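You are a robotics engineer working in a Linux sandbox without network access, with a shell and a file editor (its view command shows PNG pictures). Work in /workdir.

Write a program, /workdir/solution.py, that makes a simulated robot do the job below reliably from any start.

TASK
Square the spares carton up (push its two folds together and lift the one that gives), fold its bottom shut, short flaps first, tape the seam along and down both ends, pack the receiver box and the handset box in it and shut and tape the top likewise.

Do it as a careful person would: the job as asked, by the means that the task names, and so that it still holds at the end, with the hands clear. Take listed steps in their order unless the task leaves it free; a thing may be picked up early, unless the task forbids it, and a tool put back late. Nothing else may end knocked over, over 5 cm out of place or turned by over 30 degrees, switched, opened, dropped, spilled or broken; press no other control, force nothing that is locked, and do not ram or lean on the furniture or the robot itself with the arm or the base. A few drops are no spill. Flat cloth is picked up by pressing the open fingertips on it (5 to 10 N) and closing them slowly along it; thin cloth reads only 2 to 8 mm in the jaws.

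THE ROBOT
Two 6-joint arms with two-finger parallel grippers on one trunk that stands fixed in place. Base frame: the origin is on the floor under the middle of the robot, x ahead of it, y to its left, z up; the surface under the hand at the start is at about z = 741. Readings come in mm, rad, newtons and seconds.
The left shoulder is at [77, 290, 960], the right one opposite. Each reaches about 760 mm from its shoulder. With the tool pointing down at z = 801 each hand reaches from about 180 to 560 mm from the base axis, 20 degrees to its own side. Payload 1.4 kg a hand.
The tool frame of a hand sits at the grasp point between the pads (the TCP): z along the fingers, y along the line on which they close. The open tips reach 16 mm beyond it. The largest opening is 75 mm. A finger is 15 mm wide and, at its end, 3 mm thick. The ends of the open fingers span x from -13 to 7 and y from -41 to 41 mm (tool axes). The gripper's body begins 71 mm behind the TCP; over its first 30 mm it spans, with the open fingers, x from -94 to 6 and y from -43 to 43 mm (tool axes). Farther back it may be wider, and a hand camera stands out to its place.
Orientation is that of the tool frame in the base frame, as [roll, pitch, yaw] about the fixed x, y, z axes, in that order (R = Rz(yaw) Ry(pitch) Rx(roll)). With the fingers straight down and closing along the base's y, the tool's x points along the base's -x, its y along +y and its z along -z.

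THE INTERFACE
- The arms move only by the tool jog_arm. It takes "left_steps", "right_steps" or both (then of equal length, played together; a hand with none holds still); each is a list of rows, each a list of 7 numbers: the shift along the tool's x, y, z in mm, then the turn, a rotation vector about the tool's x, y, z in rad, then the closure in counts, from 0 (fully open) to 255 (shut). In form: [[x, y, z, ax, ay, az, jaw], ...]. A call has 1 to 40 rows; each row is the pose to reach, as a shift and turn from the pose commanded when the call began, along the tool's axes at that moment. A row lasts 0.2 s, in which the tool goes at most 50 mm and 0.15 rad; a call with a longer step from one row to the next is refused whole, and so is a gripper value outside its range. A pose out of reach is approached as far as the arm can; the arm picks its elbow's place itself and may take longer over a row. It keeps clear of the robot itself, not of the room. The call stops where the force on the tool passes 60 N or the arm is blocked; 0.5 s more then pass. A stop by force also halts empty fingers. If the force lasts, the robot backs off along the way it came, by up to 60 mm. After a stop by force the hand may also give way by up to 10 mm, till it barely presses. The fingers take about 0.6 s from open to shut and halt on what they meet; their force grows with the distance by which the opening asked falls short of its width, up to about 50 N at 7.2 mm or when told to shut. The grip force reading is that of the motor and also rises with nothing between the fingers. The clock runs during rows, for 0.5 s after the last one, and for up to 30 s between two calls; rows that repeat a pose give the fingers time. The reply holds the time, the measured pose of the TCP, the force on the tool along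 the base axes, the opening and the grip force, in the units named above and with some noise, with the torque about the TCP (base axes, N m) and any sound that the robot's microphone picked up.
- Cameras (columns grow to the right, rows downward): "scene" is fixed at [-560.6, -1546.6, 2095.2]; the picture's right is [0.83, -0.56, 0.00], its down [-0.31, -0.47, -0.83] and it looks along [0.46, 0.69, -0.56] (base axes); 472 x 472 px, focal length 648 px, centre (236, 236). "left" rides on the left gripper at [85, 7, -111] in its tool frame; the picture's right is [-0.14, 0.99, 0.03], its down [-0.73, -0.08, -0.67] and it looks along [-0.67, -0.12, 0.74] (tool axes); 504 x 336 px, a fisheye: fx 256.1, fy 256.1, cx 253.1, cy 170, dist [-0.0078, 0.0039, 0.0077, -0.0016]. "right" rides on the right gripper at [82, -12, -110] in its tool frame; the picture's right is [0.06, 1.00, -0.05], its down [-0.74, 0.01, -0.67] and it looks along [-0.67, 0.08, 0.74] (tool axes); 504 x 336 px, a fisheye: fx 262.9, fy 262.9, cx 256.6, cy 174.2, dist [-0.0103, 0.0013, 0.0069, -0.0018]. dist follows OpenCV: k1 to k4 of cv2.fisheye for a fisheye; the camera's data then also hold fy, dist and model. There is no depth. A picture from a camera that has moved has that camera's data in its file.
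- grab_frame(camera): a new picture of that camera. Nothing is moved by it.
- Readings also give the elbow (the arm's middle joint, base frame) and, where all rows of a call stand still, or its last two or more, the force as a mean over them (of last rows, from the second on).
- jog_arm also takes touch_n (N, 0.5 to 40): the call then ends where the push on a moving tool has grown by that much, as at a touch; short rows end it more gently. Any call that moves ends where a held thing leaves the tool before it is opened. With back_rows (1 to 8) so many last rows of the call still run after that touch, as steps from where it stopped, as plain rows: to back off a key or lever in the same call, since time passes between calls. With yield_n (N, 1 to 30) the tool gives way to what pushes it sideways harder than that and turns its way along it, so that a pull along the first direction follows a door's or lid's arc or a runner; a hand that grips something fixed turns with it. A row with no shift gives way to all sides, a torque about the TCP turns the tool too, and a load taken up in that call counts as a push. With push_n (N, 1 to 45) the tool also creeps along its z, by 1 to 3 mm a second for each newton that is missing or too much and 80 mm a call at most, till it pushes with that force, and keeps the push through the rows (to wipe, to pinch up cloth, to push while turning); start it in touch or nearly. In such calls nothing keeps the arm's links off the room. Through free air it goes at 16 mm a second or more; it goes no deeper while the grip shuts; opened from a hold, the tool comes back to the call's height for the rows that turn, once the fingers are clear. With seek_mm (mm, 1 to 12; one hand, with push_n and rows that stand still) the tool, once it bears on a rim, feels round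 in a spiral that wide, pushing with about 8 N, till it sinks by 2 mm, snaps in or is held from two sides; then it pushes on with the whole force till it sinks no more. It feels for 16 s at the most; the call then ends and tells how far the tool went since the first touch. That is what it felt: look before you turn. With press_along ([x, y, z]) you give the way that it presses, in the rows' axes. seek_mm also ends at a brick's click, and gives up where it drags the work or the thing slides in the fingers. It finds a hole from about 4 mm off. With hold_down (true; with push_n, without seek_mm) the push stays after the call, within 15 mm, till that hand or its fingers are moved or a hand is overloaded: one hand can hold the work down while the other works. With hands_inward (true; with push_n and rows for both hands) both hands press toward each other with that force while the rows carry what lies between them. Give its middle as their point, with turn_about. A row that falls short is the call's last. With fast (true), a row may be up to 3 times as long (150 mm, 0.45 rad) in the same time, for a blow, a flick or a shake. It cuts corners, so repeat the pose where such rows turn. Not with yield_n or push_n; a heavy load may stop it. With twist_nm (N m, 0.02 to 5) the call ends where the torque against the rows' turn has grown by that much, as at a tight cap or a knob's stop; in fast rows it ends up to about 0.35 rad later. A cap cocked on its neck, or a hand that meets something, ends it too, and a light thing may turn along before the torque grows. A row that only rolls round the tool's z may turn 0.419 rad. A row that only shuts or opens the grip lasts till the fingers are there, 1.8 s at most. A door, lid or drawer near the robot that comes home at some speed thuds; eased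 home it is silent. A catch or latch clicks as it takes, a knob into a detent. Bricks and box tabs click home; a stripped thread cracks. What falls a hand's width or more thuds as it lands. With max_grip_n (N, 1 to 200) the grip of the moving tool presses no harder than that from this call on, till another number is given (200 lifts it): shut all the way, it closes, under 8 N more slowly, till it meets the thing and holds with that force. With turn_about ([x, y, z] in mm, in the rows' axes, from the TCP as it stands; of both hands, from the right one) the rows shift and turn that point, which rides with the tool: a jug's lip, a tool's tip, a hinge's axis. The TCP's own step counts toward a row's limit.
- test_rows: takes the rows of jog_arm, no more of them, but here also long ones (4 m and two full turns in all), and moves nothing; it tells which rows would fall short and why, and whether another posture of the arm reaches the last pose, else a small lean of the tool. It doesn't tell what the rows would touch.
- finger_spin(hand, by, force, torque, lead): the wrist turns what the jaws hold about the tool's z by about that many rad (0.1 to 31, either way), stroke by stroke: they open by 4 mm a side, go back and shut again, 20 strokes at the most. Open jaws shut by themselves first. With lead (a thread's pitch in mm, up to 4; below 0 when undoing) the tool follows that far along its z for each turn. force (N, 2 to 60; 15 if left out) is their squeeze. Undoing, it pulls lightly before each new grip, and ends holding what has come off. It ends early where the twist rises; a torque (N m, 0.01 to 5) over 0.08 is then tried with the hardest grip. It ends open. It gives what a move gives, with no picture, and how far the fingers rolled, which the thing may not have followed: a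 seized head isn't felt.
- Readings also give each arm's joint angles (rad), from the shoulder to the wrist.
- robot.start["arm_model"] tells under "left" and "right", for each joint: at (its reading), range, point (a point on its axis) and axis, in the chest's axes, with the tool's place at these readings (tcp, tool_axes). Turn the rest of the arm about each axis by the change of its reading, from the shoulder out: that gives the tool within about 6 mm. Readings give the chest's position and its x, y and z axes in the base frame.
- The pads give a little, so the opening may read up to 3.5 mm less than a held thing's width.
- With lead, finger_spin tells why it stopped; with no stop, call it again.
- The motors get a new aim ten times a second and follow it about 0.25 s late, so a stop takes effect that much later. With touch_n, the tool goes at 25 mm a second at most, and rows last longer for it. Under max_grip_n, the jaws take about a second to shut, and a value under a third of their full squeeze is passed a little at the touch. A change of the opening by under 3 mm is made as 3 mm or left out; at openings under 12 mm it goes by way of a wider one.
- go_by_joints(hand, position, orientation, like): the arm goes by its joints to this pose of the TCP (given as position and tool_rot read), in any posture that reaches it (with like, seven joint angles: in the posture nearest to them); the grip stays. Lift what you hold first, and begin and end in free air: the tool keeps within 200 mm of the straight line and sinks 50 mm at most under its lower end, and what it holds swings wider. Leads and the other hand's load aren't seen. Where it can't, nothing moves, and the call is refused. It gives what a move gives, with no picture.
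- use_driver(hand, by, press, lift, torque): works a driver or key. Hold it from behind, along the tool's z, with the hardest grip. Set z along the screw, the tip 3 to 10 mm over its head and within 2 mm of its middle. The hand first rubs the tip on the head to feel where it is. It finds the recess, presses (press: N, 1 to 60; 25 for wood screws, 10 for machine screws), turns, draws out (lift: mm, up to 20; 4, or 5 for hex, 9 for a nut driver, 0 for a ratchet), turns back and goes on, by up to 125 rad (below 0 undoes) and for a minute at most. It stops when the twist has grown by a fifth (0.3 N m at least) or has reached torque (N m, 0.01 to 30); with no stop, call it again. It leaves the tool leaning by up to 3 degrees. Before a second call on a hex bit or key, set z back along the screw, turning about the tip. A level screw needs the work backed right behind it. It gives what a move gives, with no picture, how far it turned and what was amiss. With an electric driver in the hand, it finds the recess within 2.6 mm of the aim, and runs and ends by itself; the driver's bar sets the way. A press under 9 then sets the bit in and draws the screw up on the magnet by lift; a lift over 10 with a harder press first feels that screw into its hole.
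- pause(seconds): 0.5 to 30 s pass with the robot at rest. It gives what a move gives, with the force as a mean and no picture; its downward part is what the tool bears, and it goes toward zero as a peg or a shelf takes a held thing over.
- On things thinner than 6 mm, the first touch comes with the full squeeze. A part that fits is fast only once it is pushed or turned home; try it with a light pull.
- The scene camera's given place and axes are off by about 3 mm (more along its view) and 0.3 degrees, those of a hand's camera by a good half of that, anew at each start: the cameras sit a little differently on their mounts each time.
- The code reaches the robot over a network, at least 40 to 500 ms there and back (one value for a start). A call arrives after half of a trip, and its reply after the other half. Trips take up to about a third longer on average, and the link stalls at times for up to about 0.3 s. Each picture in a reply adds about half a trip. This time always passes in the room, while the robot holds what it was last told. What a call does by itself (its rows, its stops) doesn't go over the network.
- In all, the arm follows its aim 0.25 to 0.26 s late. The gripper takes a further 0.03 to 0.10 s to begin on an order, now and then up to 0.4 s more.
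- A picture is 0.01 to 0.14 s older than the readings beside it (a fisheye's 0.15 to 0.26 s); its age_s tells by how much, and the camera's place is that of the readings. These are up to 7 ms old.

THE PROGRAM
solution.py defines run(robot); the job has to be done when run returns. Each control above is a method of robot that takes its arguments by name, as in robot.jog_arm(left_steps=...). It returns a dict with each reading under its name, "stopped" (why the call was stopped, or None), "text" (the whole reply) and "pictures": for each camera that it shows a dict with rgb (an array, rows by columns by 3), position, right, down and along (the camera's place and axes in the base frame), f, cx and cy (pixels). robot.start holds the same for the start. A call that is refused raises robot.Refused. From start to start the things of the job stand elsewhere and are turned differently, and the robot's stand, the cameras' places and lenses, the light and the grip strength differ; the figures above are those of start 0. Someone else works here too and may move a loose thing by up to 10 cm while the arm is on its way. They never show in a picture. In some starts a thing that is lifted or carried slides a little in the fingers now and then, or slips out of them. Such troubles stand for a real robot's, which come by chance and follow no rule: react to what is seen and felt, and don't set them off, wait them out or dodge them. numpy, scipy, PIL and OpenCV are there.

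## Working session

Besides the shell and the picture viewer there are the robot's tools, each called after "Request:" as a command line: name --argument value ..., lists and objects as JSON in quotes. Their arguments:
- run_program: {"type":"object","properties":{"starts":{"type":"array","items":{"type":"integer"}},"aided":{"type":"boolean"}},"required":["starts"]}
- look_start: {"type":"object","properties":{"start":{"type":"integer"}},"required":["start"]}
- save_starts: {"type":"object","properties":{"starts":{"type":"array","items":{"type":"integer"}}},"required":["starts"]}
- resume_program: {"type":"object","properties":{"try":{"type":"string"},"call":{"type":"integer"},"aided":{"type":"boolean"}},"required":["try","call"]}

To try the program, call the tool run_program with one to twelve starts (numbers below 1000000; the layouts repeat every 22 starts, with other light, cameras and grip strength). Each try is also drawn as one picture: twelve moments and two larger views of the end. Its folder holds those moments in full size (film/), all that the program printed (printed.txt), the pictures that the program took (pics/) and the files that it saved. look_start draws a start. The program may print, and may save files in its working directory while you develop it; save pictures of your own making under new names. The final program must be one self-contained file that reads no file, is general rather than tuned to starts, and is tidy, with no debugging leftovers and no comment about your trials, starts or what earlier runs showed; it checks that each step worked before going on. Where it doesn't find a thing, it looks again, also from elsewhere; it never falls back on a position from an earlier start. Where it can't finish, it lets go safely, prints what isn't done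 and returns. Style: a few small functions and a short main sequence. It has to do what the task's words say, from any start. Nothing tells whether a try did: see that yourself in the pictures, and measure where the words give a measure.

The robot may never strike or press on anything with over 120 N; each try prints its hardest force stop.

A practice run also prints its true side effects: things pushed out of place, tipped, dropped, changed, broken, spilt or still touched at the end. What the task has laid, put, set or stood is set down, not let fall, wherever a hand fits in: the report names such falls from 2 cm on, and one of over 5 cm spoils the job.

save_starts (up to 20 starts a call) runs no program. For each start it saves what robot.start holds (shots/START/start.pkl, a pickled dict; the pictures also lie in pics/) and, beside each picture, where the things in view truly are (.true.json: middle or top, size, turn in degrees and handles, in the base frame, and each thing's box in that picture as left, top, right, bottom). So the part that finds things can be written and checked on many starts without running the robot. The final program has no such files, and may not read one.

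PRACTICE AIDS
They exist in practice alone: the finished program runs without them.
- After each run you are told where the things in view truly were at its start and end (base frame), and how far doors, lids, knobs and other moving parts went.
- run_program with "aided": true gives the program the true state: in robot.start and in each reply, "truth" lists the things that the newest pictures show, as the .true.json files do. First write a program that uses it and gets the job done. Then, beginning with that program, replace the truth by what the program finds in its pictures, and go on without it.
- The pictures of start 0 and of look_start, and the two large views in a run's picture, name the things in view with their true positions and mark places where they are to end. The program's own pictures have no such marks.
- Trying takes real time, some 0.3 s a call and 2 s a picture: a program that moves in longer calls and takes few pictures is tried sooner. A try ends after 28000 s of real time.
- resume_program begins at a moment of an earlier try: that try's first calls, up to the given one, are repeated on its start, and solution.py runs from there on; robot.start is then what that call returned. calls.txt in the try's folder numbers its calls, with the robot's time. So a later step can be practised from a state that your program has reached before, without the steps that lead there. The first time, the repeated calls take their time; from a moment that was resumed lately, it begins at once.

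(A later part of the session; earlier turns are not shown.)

```bash
cd /workdir && cat dev/geo.py dev/motion.py
```

```text
"""Square up the spares carton, shut and tape its bottom, pack two boxes in it, and shut and tape its top.

The parts, in order: geometry, the arms, the cameras, finding things, carrying them, and the steps of the job.
Lengths are in mm, angles in degrees and forces in N.
"""
import contextlib
import itertools

import cv2
import numpy as np
from scipy.optimize import differential_evolution
from scipy.sparse import coo_matrix
from scipy.sparse.csgraph import connected_components
from scipy.spatial.transform import Rotation

X, Y, Z = np.eye(3)


def unit(v):
    return np.asarray(v, float) / np.linalg.norm(v, axis=-1, keepdims=True)


def heading(deg):
    return np.array([np.cos(np.radians(deg)), np.sin(np.radians(deg)), 0.0])


def bearing(v):
    return np.degrees(np.arctan2(v[1], v[0]))


def wrap(deg, period=360):
    return (deg + period / 2) % period - period / 2


def spin(vector):
    """Rotation matrix of a rotation vector (rad)."""
    angle = np.linalg.norm(vector)
    x, y, z = np.asarray(vector) / max(angle, 1e-12)
    k = np.array([[0, -z, y], [z, 0, -x], [-y, x, 0]])
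    return np.eye(3) + np.sin(angle) * k + (1 - np.cos(angle)) * k @ k


def turn(axis, deg):
    return spin(np.radians(deg) * np.asarray(axis))


def rotvec(matrix):
    return Rotation.from_matrix(matrix).as_rotvec()


def tool_axes(fingers, closing):
    """Tool orientation with z along `fingers` and y as near to `closing` as can be."""
    z = unit(fingers)
    x = unit(np.cross(closing, z))
    return np.c_[x, np.cross(z, x), z]


def pointing(yaw, pitch=0, roll=0):
    """Fingers raised by `pitch` from straight down toward `yaw`, then rolled about themselves."""
    return turn(Z, yaw) @ turn(Y, -pitch) @ np.diag([-1.0, 1, -1]) @ turn(Z, roll)


SHOULDER = {"left": (np.array([60.0, 300, 960]), np.eye(3)), "right": (np.array([60.0, -300, 960]), np.eye(3))}
UPPER_ARM, FOREARM, WRIST_LINK = np.array([0, 0, 264.0]), np.array([245.0, 0, 60]), 74.0
WRIST_IN_TOOL = np.array([-44.0, 0, -166.3])
TOOL_ON_FLANGE = np.array([[0, 0, 1.0], [0, 1, 0], [-1, 0, 0]])
JOINT_LIMITS = np.array([[-140, 140], [-88, 118], [-70, 85], [-88, 88], [-88, 88], [-118, 118]])
JOINT_AXES = (Z, Y, Y, Y, Z, X)
JOINT_STIFFNESS = np.array([80e3, 80e3, 80e3, 10e3, 10e3, 10e3])
JOINT_LAG = np.array([0.22, 0.55, 0.5, 0.45, 0.4, 0.3])
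JOINT_PLAY = np.array([0.19, 0.03, 0.01, 0.01, 0.04, 0.02])
JOINT_BENDING = 0.07
ROW_LIMITS = 48, 0.14
HAND_BULGES, TRUNK_EDGE = np.array([[85, 0, -111], [-110, 0, -150]]), np.array([170, np.inf, 925])
JOINT_SAG, HAND_MIDDLE = np.array([0, 1.5, 0.42, 0.45, 1.0, 0.35]), np.array([-30.0, 0, -100])


def links(shoulder, joints):
    """Origins and orientations of the six links at these joint angles (deg)."""
    offsets = (0 * X, 20 * X, UPPER_ARM, FOREARM, WRIST_LINK * X, 0 * X)
    (p, R), out = shoulder, []
    for offset, axis, angle in zip(offsets, JOINT_AXES, joints):
        p, R = p + R @ offset, R @ turn(axis, angle)
        out.append((p, R))
    return out


def forward(shoulder, joints):
    p, R = links(shoulder, joints)[-1]
    R = R @ TOOL_ON_FLANGE
    return p - R @ WRIST_IN_TOOL, R


def inverse(shoulder, p, R):
    """Joint angles (deg) for a tool pose, and by how much (mm) it is out of reach."""
    wrist = (p + R @ WRIST_IN_TOOL - shoulder[0]) @ shoulder[1]
    swing = bearing(wrist)
    M = turn(Z, -swing) @ shoulder[1].T @ R @ TOOL_ON_FLANGE.T
    pitch = np.arctan2(-M[2, 0], M[0, 0])
    yaw, roll = np.arcsin(np.clip(M[1, 0], -1, 1)), np.arctan2(-M[1, 2], M[1, 1])
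    out = np.hypot(*wrist[:2]) - 20 - WRIST_LINK * np.cos(pitch)
    up = wrist[2] + WRIST_LINK * np.sin(pitch)
    a, b, c = UPPER_ARM[2], np.linalg.norm(FOREARM), np.hypot(out, up)
    bend = np.arccos(np.clip((c * c - a * a - b * b) / (2 * a * b), -1, 1))
    lift = np.arctan2(out, up) - np.arctan2(b * np.sin(bend), a + b * np.cos(bend))
    elbow = bend - np.arctan2(FOREARM[0], FOREARM[2])
    return np.r_[swing, np.degrees([lift, elbow, pitch - lift - elbow, yaw, roll])], max(0, c - a - b)


class Trouble(Exception):
    """A step did not work."""


def check(holds, trouble):
    if not holds:
        raise Trouble(trouble)


class Aim:
    """Where a hand is to be, how wide its jaws are, and with what force it pushes at a point of the tool."""

    def __init__(self, p, R, width, push=(0, 0, 0), at=(0, 0, 16)):
        self.p, self.R, self.width = np.array(p, float), R, width
        self.push, self.at = np.array(push, float), np.array(at, float)

    def but(self, **changes):
        return Aim(**{**vars(self), **changes})

    def shifted(self, by, **changes):
        return self.but(p=self.p + by, **changes)

    def back(self, mm, **changes):
        return self.shifted(-mm * self.R[:, 2], **changes)

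    def toward(self, other, share):
        R = self.R @ spin(share * rotvec(self.R.T @ other.R))
        tip = self.p + self.R @ other.at
        return tip_at(tip + share * (other.tip - tip), R, self.width + share * (other.width - self.width),
                      self.push + share * (other.push - self.push), other.at)

    @property
    def tip(self):
        return self.p + self.R @ self.at


def tip_at(point, R, width=0, push=(0, 0, 0), at=(0, 0, 16)):
    return Aim(point - R @ at, R, width, push, at)


def give(shoulder, joints, point, force):
    """How far (deg) the soft joints must be led ahead for the arm to exert this force at this point."""
    frames = links(shoulder, joints)
    axes = np.array([R @ axis for (_, R), axis in zip(frames, JOINT_AXES)])
    moments = np.cross(point - np.array([p for p, _ in frames]), force)
    return np.degrees((axes * moments).sum(1) / JOINT_STIFFNESS)


class Hand:
    """One arm. Aims are true poses: the errors of the joints' readings are allowed for here."""

    def __init__(self, rig, side):
        self.rig, self.side, self.sign = rig, side, 1 if side == "left" else -1
        self.shoulder = SHOULDER[side]
        self.zero, self.mount, self.trend = np.zeros(6), np.zeros(6), np.zeros(6)
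        self.weight, self.weight_at, self.taken_at = 0.0, np.zeros(3), None
        self.commanded = self.reading()
        self.aim = Aim(*self.commanded, self.width())

    def reading(self):
        state = self.rig.state
        R = Rotation.from_euler("xyz", state[self.side + "_tool_rot"]).as_matrix()
        return np.array(state[self.side + "_position"]), R

    def width(self):
        return self.rig.state[self.side + "_grip_width"]

    def joints(self, aim):
        return inverse(self.shoulder, aim.p, aim.R)[0]

    def room(self, aim):
        """The least room that the joints have to their limits (deg), or the hand to the trunk (mm), at this aim."""
        joints, beyond = inverse(self.shoulder, aim.p, aim.R)
        clear = (aim.p + HAND_BULGES @ aim.R.T - TRUNK_EDGE).max(1).min()
        return min(((joints - self.zero - JOINT_LIMITS.T) * [[1], [-1]]).min() - beyond, clear)

    def load(self, joints, aim):
        return (give(self.shoulder, joints, aim.tip, aim.push)
                + give(self.shoulder, joints, aim.p + aim.R @ self.weight_at, self.weight * Z))

    def slack(self, joints, aim):
        """By how much (deg) bending and play keep the joints behind their motors."""
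        sag = JOINT_SAG * give(self.shoulder, joints, aim.p + aim.R @ HAND_MIDDLE, Z)
        return sag + JOINT_BENDING * self.load(joints, aim) + JOINT_PLAY * self.trend

    def true_joints(self, p, R):
        """The joint angles that go with a reading of the tool's pose."""
        joints = inverse(SHOULDER[self.side], p, R)[0] + self.zero
        return joints - self.slack(joints, self.aim.but(p=p, R=R))

    def joints_now(self):
        return self.true_joints(*self.reading())

    def now(self):
        p, R = forward(self.shoulder, self.joints_now())
        return self.aim.but(p=p, R=R)

    def off(self):
        return np.linalg.norm(self.now().tip - self.aim.tip)

    def eased(self, aim, room=4):
        """The aim, leant about its tip by as little as gives the joints this much room."""
        for _ in range(30):
            if self.room(aim) >= room:
                break
            leans = [turn(unit(np.subtract(axis, 1)), 2) @ aim.R for axis in np.ndindex(3, 3, 3) if axis != (1, 1, 1)]
            aim = max((aim.but(p=aim.tip - R @ aim.at, R=R) for R in leans), key=self.room)
        return aim

    def command(self, aim):
        if self.room(aim) < 0:
            raise Trouble(f"the {self.side} hand cannot reach {aim.tip.round()} {self.joints(aim).round()}")
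        joints = self.joints(aim)
        load = self.load(joints, aim)
        joints = joints - self.zero + self.slack(joints, aim) + load + self.trend * (JOINT_LAG + 0.05 * abs(load))
        return forward(SHOULDER[self.side], np.clip(joints, JOINT_LIMITS[:, 0] + 1, JOINT_LIMITS[:, 1] - 1))

    def rows(self, aims):
        """The rows of one call that lead the hand through these aims."""
        (p0, R0), rows = self.commanded, []
        for aim in aims:
            self.trend = (self.trend + (5 * (self.joints(aim) - self.joints(self.aim))).clip(-1, 1)).clip(-1, 1)
            (p, R), (to_p, to_R), self.aim = self.commanded, self.command(aim), aim
            step = np.array([to_p - p, rotvec(R.T @ to_R)])
            step /= max(1, *np.linalg.norm(step, axis=1) / ROW_LIMITS)
            p, R = self.commanded = p + step[0], R @ spin(step[1])
            jaw = int(np.clip(round(255 * (1 - aim.width / 75)), 0, 255))
            rows.append([*(R0.T @ (p - p0)).tolist(), *rotvec(R0.T @ R).tolist(), jaw])
        return rows

    def anchor(self):
        """Command the pose that the hand has, so that the rows have a known origin."""
        self.aim = self.now().but(push=0 * Z)
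        p, R = self.commanded = self.reading()
        self.rig.state = self.rig.robot.go_by_joints(
            hand=self.side, position=p.tolist(), orientation=Rotation.from_matrix(R).as_euler("xyz").tolist())


class Rig:
    """Both arms, and what is known of the bench."""

    def __init__(self, robot):
        self.robot, self.state, self.heard, self.things = robot, robot.start, "", []
        self.hands = self.left, self.right = Hand(self, "left"), Hand(self, "right")

    def play(self, tracks, **options):
        """Send one row for each aim of the tracks, which are of equal length."""
        for first in range(0, len(next(iter(tracks.values()))), 40):
            rows = {hand.side + "_steps": hand.rows(aims[first:first + 40]) for hand, aims in tracks.items()}
            self.state = self.robot.jog_arm(**rows, **options)
            self.heard += self.state["text"].partition("heard:")[2].partition("\n")[0]
            if self.state["stopped"] or "short" in self.state["text"]:
                for hand in self.hands:
                    hand.anchor()
                raise Trouble("a move was stopped")

    def move(self, paths, speed=100, rest=0):
        """Lead each hand through its aims (lists of equal length) in straight lines, at `speed` mm/s."""
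        paths = {hand: [hand.aim, *map(hand.eased, np.ravel(way))] for hand, way in paths.items()}
        tracks = {hand: [] for hand in paths}
        for leg in range(1, len(next(iter(paths.values())))):
            count = 1
            for hand, way in paths.items():
                (p0, R0), (p1, R1) = hand.command(way[leg - 1]), hand.command(way[leg])
                length = max(np.linalg.norm(p1 - p0), 280 * np.linalg.norm(rotvec(R0.T @ R1)))
                count = max(count, int(np.ceil(length / min(0.2 * speed, 32))))
            for hand, way in paths.items():
                tracks[hand] += [hand.eased(way[leg - 1].toward(way[leg], (i + 1) / count), 0) for i in range(count)]
        self.play({hand: track + track[-1:] * rest for hand, track in tracks.items()})

    def swing(self, aims, speed=160, rest=0):
        """Go to these aims through free air by turning each joint evenly."""
        paths = {hand: [] for hand in aims}
        for hand, aim in aims.items():
            start, end = hand.joints(hand.aim), hand.joints(hand.eased(aim))
            for share in (0.25, 0.5, 0.75):
                p, R = forward(hand.shoulder, start + share * (end - start))
                paths[hand].append(hand.aim.toward(aim, share).but(p=p, R=R))
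            paths[hand].append(aim)
        self.move(paths, speed, rest)
```

```bash
cd /workdir && cat dev/see.py dev/find.py
```

```text
class View:
    """A picture of a hand's camera, and where it was taken from."""

    def __init__(self, hand):
        picture = hand.rig.robot.grab_frame(camera=hand.side)["pictures"][hand.side]
        p, R = hand.reading()
        self.side, self.joints, self.rgb = hand.side, hand.joints_now() - hand.zero, picture["rgb"]
        self.place = R.T @ (picture["position"] - p)
        self.axes = R.T @ np.c_[picture["right"], picture["down"], picture["along"]]
        self.focal, self.centre = np.array([picture["f"], picture["fy"]]), np.array([picture["cx"], picture["cy"]]) - 0.5
        self.lens = np.r_[picture["dist"][::-1], 1]
        self.grid = np.dstack(np.indices(self.rgb.shape[:2])[::-1])
        self.correct(hand)

    def correct(self, hand):
        p, R = forward(hand.shoulder, self.joints + hand.zero)
        self.p, self.R = p + R @ (self.place + hand.mount[:3]), R @ spin(np.radians(hand.mount[3:])) @ self.axes

    def pixels(self, points):
        d = (points - self.p) @ self.R
        across = np.linalg.norm(d[..., :2], axis=-1, keepdims=True) + 1e-9
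        angle = np.arctan2(across, d[..., 2:])
        return self.centre + self.focal * d[..., :2] / across * angle * np.polyval(self.lens, np.minimum(angle, 1.4) ** 2)

    def rays(self, pixels):
        """Directions of these pixels in the camera's axes."""
        d = (pixels - self.centre) / self.focal
        angle = radius = np.linalg.norm(d, axis=-1, keepdims=True) + 1e-9
        for _ in range(4):
            angle = radius / np.polyval(self.lens, angle ** 2)
        return np.concatenate([d / radius * np.sin(angle), np.cos(angle)], -1)

    def sample(self, image, points):
        """The values of an image of this view at a grid of points; 0 outside of it."""
        return cv2.remap(image.astype(np.float32), self.pixels(points).astype(np.float32), None, cv2.INTER_LINEAR)

    def on_fingers(self, pixels):
        """Which of these pixels show the camera's own shut hand."""
        rays = self.rays(pixels) @ self.axes.T
        _, y, z = np.moveaxis(self.place + rays * (15 - self.place[0]) / np.minimum(rays[..., :1], -1e-3), -1, 0)
        return (z < 10) & (abs(y) < np.where(z < -58, 54, 10 - 0.35 * z))


def refine(misfit, start, spread, scales):
    """Robust least squares: small values, of about `spread`, that make the misfits small on ever finer scales."""
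    x, firmness = np.array(start, float), np.asarray(spread, float) ** -2
    for scale in scales:
        r = misfit(x)
        J = np.transpose([(misfit(x + 1e-3 * e) - r) / 1e-3 for e in np.eye(len(x))])
        w = (scale + r * r / scale) ** -2
        x = x - np.linalg.solve(J.T * w @ J + np.diag(firmness), J.T @ (w * r) + firmness * x)
    return x


def features(view):
    grey = cv2.createCLAHE(2, (4, 4)).apply(cv2.cvtColor(view.rgb, cv2.COLOR_RGB2GRAY))
    points, looks = cv2.SIFT_create(1500, contrastThreshold=0.02).detectAndCompute(grey, None)
    if not points:
        return np.zeros((0, 3)), np.zeros((0, 128))
    pixels = np.array([point.pt for point in points]) - 0.25
    free = ~view.on_fingers(pixels)
    return view.rays(pixels)[free], np.sqrt(looks / looks.sum(1, keepdims=True))[free]


def shared_features(views):
    """All features (view number and ray), and the pairs of them that look alike."""
    rays, looks = zip(*map(features, views))
    first, pairs = np.cumsum([0, *map(len, rays)]), []
    for i, j in itertools.combinations(range(len(views)), 2):
        if min(len(rays[i]), len(rays[j])) > 2:
            unlike = 1 - looks[i] @ looks[j].T
            best, two = unlike.argmin(1), np.partition(unlike, 1, axis=1)
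            clear = (two[:, 0] < 0.64 * two[:, 1]) & (unlike.argmin(0)[best] == np.arange(len(best)))
            pairs.append([first[i] + np.flatnonzero(clear), first[j] + best[clear]])
    return np.repeat(np.arange(len(views)), np.diff(first)), np.vstack(rays), np.hstack(pairs)


def crossings(starts, rays, spot):
    """For each ray, the point where all rays to its spot meet best."""
    across = np.eye(3) - rays[:, :, None] * rays[:, None]
    A, b = np.zeros((spot.max() + 1, 3, 3)) + 1e-9 * np.eye(3), np.zeros((spot.max() + 1, 3, 1))
    np.add.at(A, spot, across)
    np.add.at(b, spot, across @ starts[..., None])
    return np.linalg.solve(A, b)[spot, :, 0]


def calibrate(rig, views):
    """Find the joints' zeros and the seats of shoulders and cameras with which the rays to shared spots meet."""
    seen_in, rays, pairs = shared_features(views)
    focal, spread = views[0].focal[0], np.repeat([3, 3, 2, 0.2, 3, 3, 2, 0.2, 3, 0.3], 3)[:-1]

    def cameras(x, which, shift=0):
        for hand, (zero, mount) in zip(rig.hands, x[:24].reshape(2, 2, 6)):
            hand.zero, hand.mount = zero, mount
            hand.shoulder = SHOULDER[hand.side][0] + hand.sign * x[24:27] + shift, turn([*x[27:], 0], hand.sign)
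        for view in views:
            view.correct(getattr(rig, view.side))
        return np.array([view.p for view in views])[seen_in[which]], np.array([view.R for view in views])[seen_in[which]]

    def pair_misfit(x):
        (p, q), R = cameras(x, pairs)
        a, b = np.einsum("knab,knb->kna", R, rays[pairs])
        a_side, b_side = np.cross(q - p, a), np.cross(q - p, b)
        return focal * (a_side * b).sum(1) / np.sqrt((a_side ** 2 + b_side ** 2).sum(1))

    def spot_misfit(x):
        p, R = cameras(x, used)
        to_spot = unit(crossings(p, np.einsum("nab,nb->na", R, rays[used]), spot[used]) - p)
        return focal * (np.einsum("nab,na->nb", R, to_spot) - rays[used]).ravel()

    x = refine(pair_misfit, 0 * spread, np.r_[spread[:24], spread[24:] / 100], np.repeat([20, 8, 3, 1.5], 3))
    pairs = pairs[:, abs(pair_misfit(x)) < 1.5]
    spot = connected_components(coo_matrix((pairs[0] >= 0, tuple(pairs)), (len(rays),) * 2), directed=False)[1]
    used = np.bincount(spot)[spot] > 2
    check(used.sum() > 200, "the hands' pictures do not agree")
    x = refine(spot_misfit, x, spread / 3, [3, 2, 1, 1, 0.5, 0.5, 0.5])
    cameras(x, used)
    # A shift of both arms alike does not show in the pictures: choose it so that readings hold near the work.
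    work = [(hand, np.array([430, 100 * hand.sign, 780])) for hand in rig.hands]
    cameras(x, used, np.mean([p - forward(hand.shoulder, hand.true_joints(p, pointing(0)))[0] for hand, p in work], 0))


SETTLING = 5
SURVEY = [(15, 0, 10, 75, 0, 0), (-15, 30, -50, 75, -35, 10), (-5, 30, -30, 75, -60, -75), (-40, -35, 25, 45, 10, -50),
          (-50, -15, 25, 75, 50, 35), (-50, -30, 15, 75, 30, 100), (-25, 15, -40, 75, -10, 100),
          (-20, 40, -50, 75, 15, 60), (40, -35, 15, 45, -40, 100), (35, -30, 60, 0, -70, 75), (35, 15, 55, -60, -45, 80),
          (-5, 22, 45, -57, -70, -90), (35, -15, 40, 65, -65, 5), (50, 0, 10, 75, 0, 0), (20, 15, -10, 75, 0, 0),
          (-25, 15, -10, 75, 0, 0)]


def posture(hand, joints):
    """The aim that these joint angles give the left hand, or its mirror image for the right."""
    return Aim(*forward(hand.shoulder, np.multiply(joints, [hand.sign, 1, 1, 1, hand.sign, hand.sign])), 0)


def look(rig, postures):
    """The pictures that the empty hands take in these postures."""
    hands, views = [hand for hand in rig.hands if not hand.weight], []
    for joints in postures:
        rig.swing({hand: posture(hand, joints) for hand in hands}, rest=SETTLING)
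        views += [View(hand) for hand in hands]
    return views


def survey(rig):
    """Look at the bench from many sides with both hands, and calibrate the arms by these pictures."""
    for hand in rig.hands:
        hand.anchor()
    views = look(rig, SURVEY)
    calibrate(rig, views)
    for hand in rig.hands:
        hand.aim = hand.now()
    return views


CELL = 5
BENCH = np.dstack(np.meshgrid(np.arange(150.0, 900, CELL), np.arange(-950.0, 700, CELL), [0.0], indexing="ij"))


def tints(view):
    """How red, how blue and how bright each pixel is, on a log scale."""
    red, green, blue = np.log(cv2.GaussianBlur(view.rgb.astype(np.float32), (0, 0), 0.7) + 4).transpose(2, 0, 1)
    return np.dstack([red - green, blue - green, np.maximum(green, np.maximum(red, blue))])


def mosaic(views, image, points):
    """For each of a grid of points, the median of what the views' images show there, if anything."""
    shown = []
    for view in views:
        values = np.atleast_3d(view.sample(image(view), points))
        hidden = (view.sample(~view.on_fingers(view.grid), points) < 0.99) | (unit(points - view.p)[..., 2] > -0.4)
        hidden |= ~values.any(-1)
        shown.append(np.ma.array(values, mask=np.broadcast_to(hidden[..., None], values.shape)))
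    return np.ma.median(np.ma.stack(shown), axis=0).filled(np.nan).squeeze()


class Colours:
    """Tells things by their tint against the table's. Each test gives an image from -1 (no) to 1 (yes)."""

    def __init__(self, views, height):
        self.table, self.warmth = {}, {}
        for side in ("left", "right"):
            cells = mosaic([view for view in views if view.side == side], tints, BENCH + height * Z)
            cells = cells[(abs(BENCH[..., 0] - 500) < 140) & (abs(BENCH[..., 1] + 150) < 480) & np.isfinite(cells[..., 0])]
            warmth = cells[:, 0] - cells[:, 1]
            low = np.percentile(warmth, 30)
            self.table[side] = np.median(cells[warmth < low + 0.15], 0)
            self.warmth[side] = np.median(warmth[warmth > low + 0.3]) - self.table[side] @ [1, -1, 0]

    def of(self, view):
        """Red and blue against the table's, warmth against the card's, and whether it is not the dark robot."""
        red, blue, bright = (tints(view) - self.table[view.side]).transpose(2, 0, 1)
        warm = (red - blue) / self.warmth[view.side]
        return red, blue, warm, (bright > -0.6) | (red < 0.05) | (warm > 0.7) | (warm < -0.4)

    def card(self, view):
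        _, _, warm, lit = self.of(view)
        return lit * np.clip(4 * (warm - 0.5), -1, 1)

    def blue(self, view):
        red, blue, _, lit = self.of(view)
        return lit * np.clip(8 * np.minimum(blue - 0.2, blue - red - 0.08), -1, 1)

    def gun(self, view):
        return np.maximum(self.blue(view), self.card(view))

    def box(self, view):
        red, blue, warm, lit = self.of(view)
        return lit * np.clip(np.minimum(20 * (np.maximum(red, blue) - 0.1), 4 * (0.6 - warm)), -1, 1)

    def bare(self, view):
        red, blue, _, lit = self.of(view)
        return lit * np.clip(20 * (0.09 - np.maximum(abs(red), abs(blue))), -1, 1)


def block(xs, ys, zs):
    return np.array(list(itertools.product(xs, ys, zs)), float)


def disc(x, y, radius, zs):
    return np.array([[x, y, z] + radius * heading(a) for a in range(0, 360, 20) for z in zs])


def placed(solids, x, y, z, yaw):
    return [solid @ turn(Z, -yaw) + [x, y, z] for solid in solids]


def fit(views, colour, shape, guess, spread):
    """The values, within `spread` of `guess`, for which the convex solids of `shape` best cover this colour.

    Also gives how clearly (up to 1) the colour ends at their outline.
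    """
    middle, half = np.vstack(shape(*guess)).mean(0), 320
    views = [view for view in views if (abs(view.pixels(middle) - view.centre) < 1.2 * view.centre).all()] or views
    views = sorted(views, key=lambda view: np.linalg.norm(middle - view.p))[:10]
    grid = np.dstack([*np.indices((2 * half, 2 * half))[::-1] - half, np.full((2 * half, 2 * half), half)])
    axes = [tool_axes(middle - view.p, view.R[:, 1]) for view in views]
    images = [view.sample(colour(view), view.p + grid @ R.T) for view, R in zip(views, axes)]

    def covers(x):
        solids = shape(*x)
        for view, R, image in zip(views, axes, images):
            ahead = [(solid - view.p) @ R for solid in solids]
            corners = [np.int32(16 * half * (1 + d[:, :2] / np.maximum(d[:, 2:], 20))) for d in ahead]
            left, top, wide, high = np.array(cv2.boundingRect(np.vstack(corners))) // 16
            left, top = np.clip([left - 7, top - 7], 0, 2 * half - 1)
            part = image[top:top + high + 16, left:left + wide + 16]
            mask = np.zeros(part.shape, np.uint8)
            for points in corners:
                cv2.fillConvexPoly(mask, cv2.convexHull(points - np.int32([16 * left, 16 * top])), 1, shift=4)
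            yield part, mask

    best = differential_evolution(lambda x: -sum((part * mask).sum() for part, mask in covers(x)),
                                  np.c_[np.subtract(guess, spread), np.add(guess, spread)], x0=guess,
                                  popsize=10, maxiter=80, tol=0, atol=2, polish=False, seed=0).x
    votes = []
    for part, mask in covers(best):
        depth = cv2.distanceTransform(mask, cv2.DIST_L2, 3) - cv2.distanceTransform(1 - mask, cv2.DIST_L2, 3)
        votes += list((part * np.sign(depth))[abs(abs(depth) - 4.5) < 2])
    return best, np.sum(votes) / (np.abs(votes).sum() + 200)


def footprint(solids, yaw, margin=0):
    """The cells round their origin that lie within this margin of the solids."""
    beside = np.ones((121, 121), np.uint8)
    for solid in placed(solids, 0, 0, 0, yaw):
        cv2.fillConvexPoly(beside, cv2.convexHull(np.int32(solid[:, 1::-1] / CELL + 60.5)), 0)
    return np.float32(cv2.distanceTransform(beside, cv2.DIST_L2, 3) <= margin / CELL)


def cuboid(length, width, height):
    return [block((-length / 2, length / 2), (-width / 2, width / 2), (0, height))]


class Thing:
    """Something on the table: convex solids of a named colour, the rest of it, and their origin and heading.

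    What can be carried has a point to grip it by, the force for that grip and a weight.
    """

    def __init__(self, rig, name, colour, solids, force=12, weight=1.7):
        self.rig, self.name, self.colour, self.solids, self.rest = rig, name, colour, solids, []
        self.p, self.yaw, self.clarity, self.grip, self.force, self.weight = 0 * Z, 0, 0, 24 * Z, force, weight

    @property
    def across(self):
        return np.ptp(self.solids[0][:, 1])

    @property
    def spot(self):
        return np.array([*self.p[:2], self.yaw])

    def is_at(self, spot, mm=30, deg=10):
        return np.linalg.norm(self.p[:2] - spot[:2]) < mm and abs(wrap(self.yaw - spot[2])) < deg

    def at(self, x=0, y=0, z=0):
        return self.p + turn(Z, self.yaw) @ [x, y, z]

    def put_at(self, spot):
        self.p, self.yaw = np.array([*spot[:2], self.rig.table]), spot[2]

    def covers(self, margin):
        """The cells of the bench within this margin of the thing."""
        origin = np.float32(abs(BENCH - self.p + 1e-6)[..., :2].max(-1) < CELL / 2)
        return cv2.filter2D(origin, -1, footprint(self.solids + self.rest, self.yaw + 180, margin), borderType=0) > 0.5

    def shows(self, view):
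        """The test of its colour, undecided where the other things are and, for the low things, off the table."""
        image = np.float32(getattr(self.rig.colours, self.colour)(view))
        if self is not self.rig.carton:
            rays = view.rays(view.grid) @ view.R.T
            points = view.p + rays * (self.rig.table - view.p[2]) / np.minimum(rays[..., 2:], -0.01)
            image *= cv2.remap(self.rig.top, np.float32((points - BENCH[0, 0])[..., 1::-1] / CELL), None, cv2.INTER_LINEAR)
        for other in set(self.rig.things) - {self}:
            for solid in placed(other.solids + other.rest, *other.p, other.yaw):
                if solid[:, 2].max() > self.rig.table + 20 and (unit(solid - view.p) @ view.R[:, 2] > 0.2).all():
                    cv2.fillConvexPoly(image, cv2.convexHull(np.int32(view.pixels(solid))), 0)
        return image

    def search(self, views):
        """Put it roughly where its colour has its outline and the rest of it is brown."""
        points = BENCH + (self.rig.table + 0.7 * np.vstack(self.solids)[:, 2].max()) * Z
        cells = np.nan_to_num([mosaic(views, image, points) for image in (self.shows, self.rig.colours.card)])
        for other in set(self.rig.things) - {self}:
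            cells[:, other.covers(5)] = 0
        own, brown = cells.clip(0) * self.rig.free

        def score(yaw):
            near, far = (footprint(self.solids + self.rest, yaw, margin) for margin in (25, 45))
            return (cv2.filter2D(own, -1, footprint(self.solids, yaw)) + cv2.filter2D(brown, -1, footprint(self.rest, yaw)) / 3
                    - cv2.filter2D(own, -1, far - near))

        scores = np.array([score(yaw) for yaw in range(0, 360, 5)])
        step, row, column = np.unravel_index(scores.argmax(), scores.shape)
        self.p, self.yaw = BENCH[row, column] + self.rig.table * Z, wrap(5 * step)

    def locate(self, views, within=(30, 30, 15), shape=None, sizes=(), spread=()):
        """Fit its place and heading, and the sizes of `shape`, to the views. Gives the sizes, or None if unclear."""
        shape = shape or (lambda: self.solids)
        spot = self.spot
        for _ in range(3):
            found, self.clarity = fit(views, self.shows, lambda *x: placed(shape(*x[3:]), *x[:2], self.rig.table, x[2]),
                                      [*spot, *sizes], [*within, *spread])
            if self.clarity < 0.5:
                break
            if (abs(found[:3] - spot) < 0.93 * np.array(within)).all():
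                self.solids = shape(*found[3:])
                self.put_at(found)
                return list(found[3:])
            spot = found[:3]
        return None


BOX, BOX_SPREAD = (126, 46, 40), (28, 20, 20)
HANDLE, HUB = block((-154, -26), (-28, -6), (12, 46)), disc(36, 8.5, 35.5, (52, 55))
ROLL_AND_NOSE = [disc(36, 8.5, 54, (0, 58)), block((20, 153), (-62, -20), (0, 58))]
ROLLER, GUN_GRIP = np.array([142, -51, 29]), (-50, -17, 26)
# For each roll about the handle in which the gun can rest: how far its nose points up, how much farther back it is
# to be gripped because of its side plate, and the height of that grip.
GUN_RESTS = {0: (0, 0, 26), 90: (7, 20, 22), 180: (4, 16, 25), 270: (21, 20, 40)}


class Gun(Thing):
    def __init__(self, rig):
        super().__init__(rig, "tape gun", "blue", [], force=200, weight=4)
        self.lay(0)

    def lay(self, roll):
        """Take it to rest rolled about its handle by this angle. Only unrolled does it show its whole hub."""
        nose_up, back, height = GUN_RESTS[roll]
        self.roll, self.R, self.grip = roll, turn(Y, -nose_up) @ turn(X, roll), np.array([*GUN_GRIP[:2], height])
        self.solids, self.rest = ([(solid - GUN_GRIP + back * X) @ self.R.T + self.grip for solid in solids]
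                                  for solids in ([HANDLE] if roll else [HANDLE, HUB], ROLL_AND_NOSE))


def table_top(rig, views):
    """Which cells of the bench lie on the table (1, else 0), and which of them are bare all round."""
    bare = np.uint8(mosaic(views, rig.colours.bare, BENCH + rig.table * Z) > 0)
    patches, _ = cv2.findContours(cv2.erode(bare, np.ones((3, 3))), cv2.RETR_EXTERNAL, cv2.CHAIN_APPROX_SIMPLE)
    top = cv2.fillConvexPoly(np.float32(0 * bare), cv2.convexHull(max(patches, key=cv2.contourArea)), 1)
    return top, cv2.erode(bare, np.ones((9, 9))) > 0


def measure(rig, thing, views):
    """Whether the views show the thing clearly. A box, which may lie on any long face, is sized anew."""
    size = (cuboid, BOX, BOX_SPREAD) if thing in rig.boxes else ()
    return thing.locate(views, (30, 30, 20), *size) is not None


def find_gun(rig, views):
    """Find the gun by its handle, and the side on which it rests by where its tape roll is."""
    gun, fits = rig.gun, []
    for roll in GUN_RESTS:
        gun.lay(roll)
        gun.search(views)
        measure(rig, gun, views)
        _, clarity = fit(views, rig.colours.gun, lambda *x: placed([gun.solids[0], gun.rest[0]], *x), [*gun.p, gun.yaw], [3] * 4)
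        fits.append((clarity + gun.clarity / 2, roll, *gun.spot))
        if clarity > 0.75:
            break
    _, roll, *spot = max(fits)
    gun.lay(roll)
    gun.put_at(spot)


def find_things(rig):
    """Find the table, the carton, the tape gun and the boxes."""
    views, rig.table = survey(rig), 741
    rig.colours = Colours(views, rig.table)
    rig.top = rig.free = table_top(rig, views)[0]
    rig.things = carton, rig.gun, *rig.boxes = [Thing(rig, "carton", "card", cuboid(340, 241, 9)), Gun(rig),
                                                *(Thing(rig, "box", "box", cuboid(*BOX)) for _ in range(2))]
    rig.carton = carton
    carton.search(views)
    rig.table = fit(views, rig.colours.card, lambda *x: placed(carton.solids, *x), [*carton.p, carton.yaw], [20, 20, 20, 8])[0][2]
    rig.top, bare = table_top(rig, views)
    for thing in rig.things:
        thing.search(views)
    for thing in rig.things + rig.boxes:
        check(measure(rig, thing, views), f"the {thing.name} is not to be seen")
        thing.home = thing.spot
        bare |= thing.covers(90)
    rig.free = rig.top * bare
    # The slits between the upper flaps lie nearer to the fold that stays down.
    across = np.r_[-115:-55:3, 55:115:3]
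    points = np.array([[carton.at(along, y, 9) for y in across] for along in np.r_[-40:-20, 20:40]])
    near, far = np.nanmean(mosaic(views, tints, points)[..., 2], axis=1).reshape(2, -1).min(1)
    carton.yaw = wrap(carton.yaw + 180 * (far < near))
    rig.boxes.sort(key=lambda box: np.nanmean(mosaic(views, tints, BENCH[box.covers(0)][None] + box.at(z=30) * Z) @ [0, -2, 1]))
    rig.boxes[0].name, rig.boxes[1].name = "receiver box", "handset box"
```

```bash
cd /workdir && cat dev/handle.py
```

```text
ASIDE = 15, -10, 5, 75, 0, 0
PARKING, BESIDE_WORK, BETWEEN_HANDS, ROLLING_SPOT = (420, 350), (440, 230), (420, -20), (535, -520, 60)
DRAG_TILT = 68


def grips(hand, thing, spots, most_tilt=20):
    """Aims for one and the same grip on the thing at two spots, with the hand as upright as can be."""
    def at(x, y, yaw, half, lean, along):
        p = [x, y, hand.rig.table] + turn(Z, yaw) @ (thing.grip + along * X)
        for tilt in sorted(range(-most_tilt, most_tilt + 1, 4), key=abs):
            aim = Aim(p, turn(heading(yaw), tilt) @ pointing(yaw, lean, half), 75, at=0 * Z)
            if hand.room(aim.shifted(15 * Z)) > 5:
                return abs(tilt) + abs(lean) / 4, aim
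        return np.inf, None

    ends, leans, alongs = (0, 180), range(-50, 51, 10), [0]
    if thing is hand.rig.gun:
        ends, leans = [0], (10, 20, 30, 40)
    elif most_tilt == DRAG_TILT:
        ends, alongs = [0], (-42, 42)
    options = [(*at(*spots[0], *way), *at(*(spots[1] + end * Z), *way))
               for end, *way in itertools.product(ends, (0, 180), leans, alongs)]
    return min(options, key=lambda option: sum(option[::2]))[1::2]


def reachable_grips(hand, thing, spot, most_tilt=20):
    pair = grips(hand, thing, (thing.spot, spot), most_tilt)
    check(all(pair), f"the {thing.name} is out of reach")
    return pair


def looking_at(hand, grip):
    """An aim from which the camera sees the grip's place. The elbow stays bent, since a straight arm reads badly."""
    joints = hand.joints(hand.eased(grip.shifted(grip.R @ [40, 0, -120] + 25 * Z)))
    p, R = forward(hand.shoulder, joints + max(0, -40 - joints[2]) * np.array([0, -0.5, 1, -0.5, 0, 0]))
    return grip.but(p=p, R=R)


def grasp(rig, hand, force):
    rig.play({hand: [hand.aim.but(width=0)] * 6}, max_grip_n=force)


def take(rig, hand, thing, grip):
    """Look at the thing from close by, and grasp it by the aim that `grip` then gives."""
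    rig.swing({hand: looking_at(hand, grip())}, rest=SETTLING)
    check(thing.locate([View(hand)]) is not None, f"the {thing.name} is not where it was")
    aim = grip()
    rig.swing({hand: aim.back(90).shifted(25 * Z)})
    rig.move({hand: [aim.back(45), aim]}, rest=2)
    check(hand.off() < 15, f"the fingers do not get round the {thing.name}")
    grasp(rig, hand, thing.force)
    check(-10 < hand.width() - thing.across < 22, f"the {thing.name} is not in the fingers")
    hand.weight, hand.weight_at, hand.taken_at = thing.weight, (thing.at(z=25) - aim.p) @ aim.R, aim


def release(rig, hand, aim):
    hand.weight = 0
    rig.move({hand: aim}, rest=3)
    rig.move({hand: [aim.back(45), looking_at(hand, aim)]}, rest=SETTLING)


def put(rig, hand, aim):
    """Set what the hand holds down by this aim."""
    rig.swing({hand: aim.shifted(70 * Z, width=0)})
    rig.move({hand: [aim.shifted(30 * Z, width=0), aim.shifted(-2 * Z, width=0)]})
    release(rig, hand, aim)


def carry(rig, hand, thing, spot, drag=False):
    """Carry the thing to the spot, or drag it there with the hand aslant, which reaches farther."""
    def aims():
        pair = reachable_grips(hand, thing, spot, DRAG_TILT if drag else 20)
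        aslant = max(pair, key=lambda aim: aim.R[2, 2])
        return [aim.shifted(4 * Z, R=aslant.R, width=min(75, thing.across + 32)) for aim in pair] if drag else pair

    if thing.is_at(spot, 20):
        return
    rig.swing({other: posture(other, ASIDE) for other in rig.hands if other is not hand})
    take(rig, hand, thing, lambda: aims()[0])
    if drag:
        rig.move({hand: aims()[1].but(width=0)}, 60)
        release(rig, hand, aims()[1])
    else:
        rig.move({hand: hand.aim.shifted(70 * Z)})
        put(rig, hand, aims()[1])
    thing.put_at(spot)
    check(thing.locate([View(hand)], (50, 50, 30)) is not None, f"the {thing.name} is not where it was put")


def nearer(hand, spot, mm):
    return spot + mm * unit((hand.shoulder[0] - spot) * (X + Y))


def within_reach(hand, thing, place):
    """The place, or one so much nearer to the shoulder that the hand can lift the thing from it."""
    spots = (nearer(hand, place, mm) for mm in (0, *range(60, 300, 30)))
    return next((spot for spot in spots if all(grips(hand, thing, (spot, spot), 12))), place)


def roll_gun(rig):
    """Give a gun that rests on a wrong side a quarter turn: take it from above and set it down with the hand aslant."""
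    right, gun = rig.right, rig.gun
    take(rig, right, gun, lambda: reachable_grips(right, gun, gun.spot)[0])
    rig.move({right: right.aim.shifted(90 * Z)})
    on_gun = (turn(Z, gun.yaw) @ gun.R).T @ right.taken_at.R
    gun.lay(gun.roll - 90)
    gun.put_at(ROLLING_SPOT)
    R = turn(Z, gun.yaw) @ turn(X, 16) @ gun.R @ on_gun
    put(rig, right, Aim(gun.at(*gun.grip) + 16 * Z, R, 70, at=0 * Z))
    look_round(rig)


def move_gun(rig, spot):
    right, gun = rig.right, rig.gun
    for _ in GUN_RESTS:
        carry(rig, right, gun, within_reach(right, gun, gun.spot), drag=True)
        if not gun.roll:
            break
        roll_gun(rig)
    check(not gun.roll, "the tape gun rests on a wrong side")
    carry(rig, right, gun, within_reach(right, gun, spot))
    if not gun.is_at(spot, 35, 180):
        carry(rig, right, gun, (*spot[:2], gun.yaw), drag=True)


def free_spot(rig, box, near):
    """The spot nearest to this point where the box lies on the table, clear of its edges and the other things."""
    free = rig.top.copy()
    for other in set(rig.things) - {box}:
        free[other.covers(15)] = 0
    fits = cv2.filter2D(1 - free, -1, footprint(box.solids, 0, 10)) < 0.5
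    check(fits.any(), "there is no room on the table")
    return min(BENCH[fits], key=lambda p: np.linalg.norm(p[:2] - near) + 10 * max(0, near[1] - 30 - p[1]))


def park(rig, box, near):
    """Put the box near this point on the left. The right hand passes it on if the left cannot grip it well."""
    def lifts(hand):
        return all(grips(hand, box, (box.spot, between), 8))

    def tilt(hand):
        aim, _ = grips(hand, box, (box.spot, box.spot), DRAG_TILT)
        return abs(aim.R[2, 1]) if aim else 1

    between = free_spot(rig, box, BETWEEN_HANDS)
    for _ in range(3):
        if not any(map(lifts, rig.hands)):
            hand = min(rig.hands, key=tilt)
            carry(rig, hand, box, nearer(hand, box.spot, 80), drag=True)
    if lifts(rig.right) and not lifts(rig.left):
        carry(rig, rig.right, box, between)
    carry(rig, rig.left, box, free_spot(rig, box, near))


def put_back(rig, hand):
    if hand.weight:
        put(rig, hand, hand.taken_at)


def let_go(rig):
    """Take the hands off the work, and put back what they carry."""
    for hand in rig.hands:
        hand.weight *= hand.width() > 8
        aim = hand.now().but(push=0 * Z, width=0 if hand.weight else max(hand.width(), 20))
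        rig.move({hand: aim}, rest=2)
        aim = aim.back(0 if hand.weight else 30)
        rig.move({hand: [aim, aim.shifted(max(0, rig.table + 270 - aim.tip[2]) * Z)]})
    for hand in rig.hands:
        if hand.weight:
            rig.swing({hand: hand.taken_at.shifted((hand.aim.p - hand.taken_at.p - 100) * Z, width=0)})
            put(rig, hand, hand.taken_at)


def look_round(rig):
    """Find the tape gun and the boxes anew, wherever they have got to."""
    views = look(rig, SURVEY[::-1])
    find_gun(rig, views)
    for box in rig.things[2:]:
        if not measure(rig, box, views):
            box.search(views)
            measure(rig, box, views)
```

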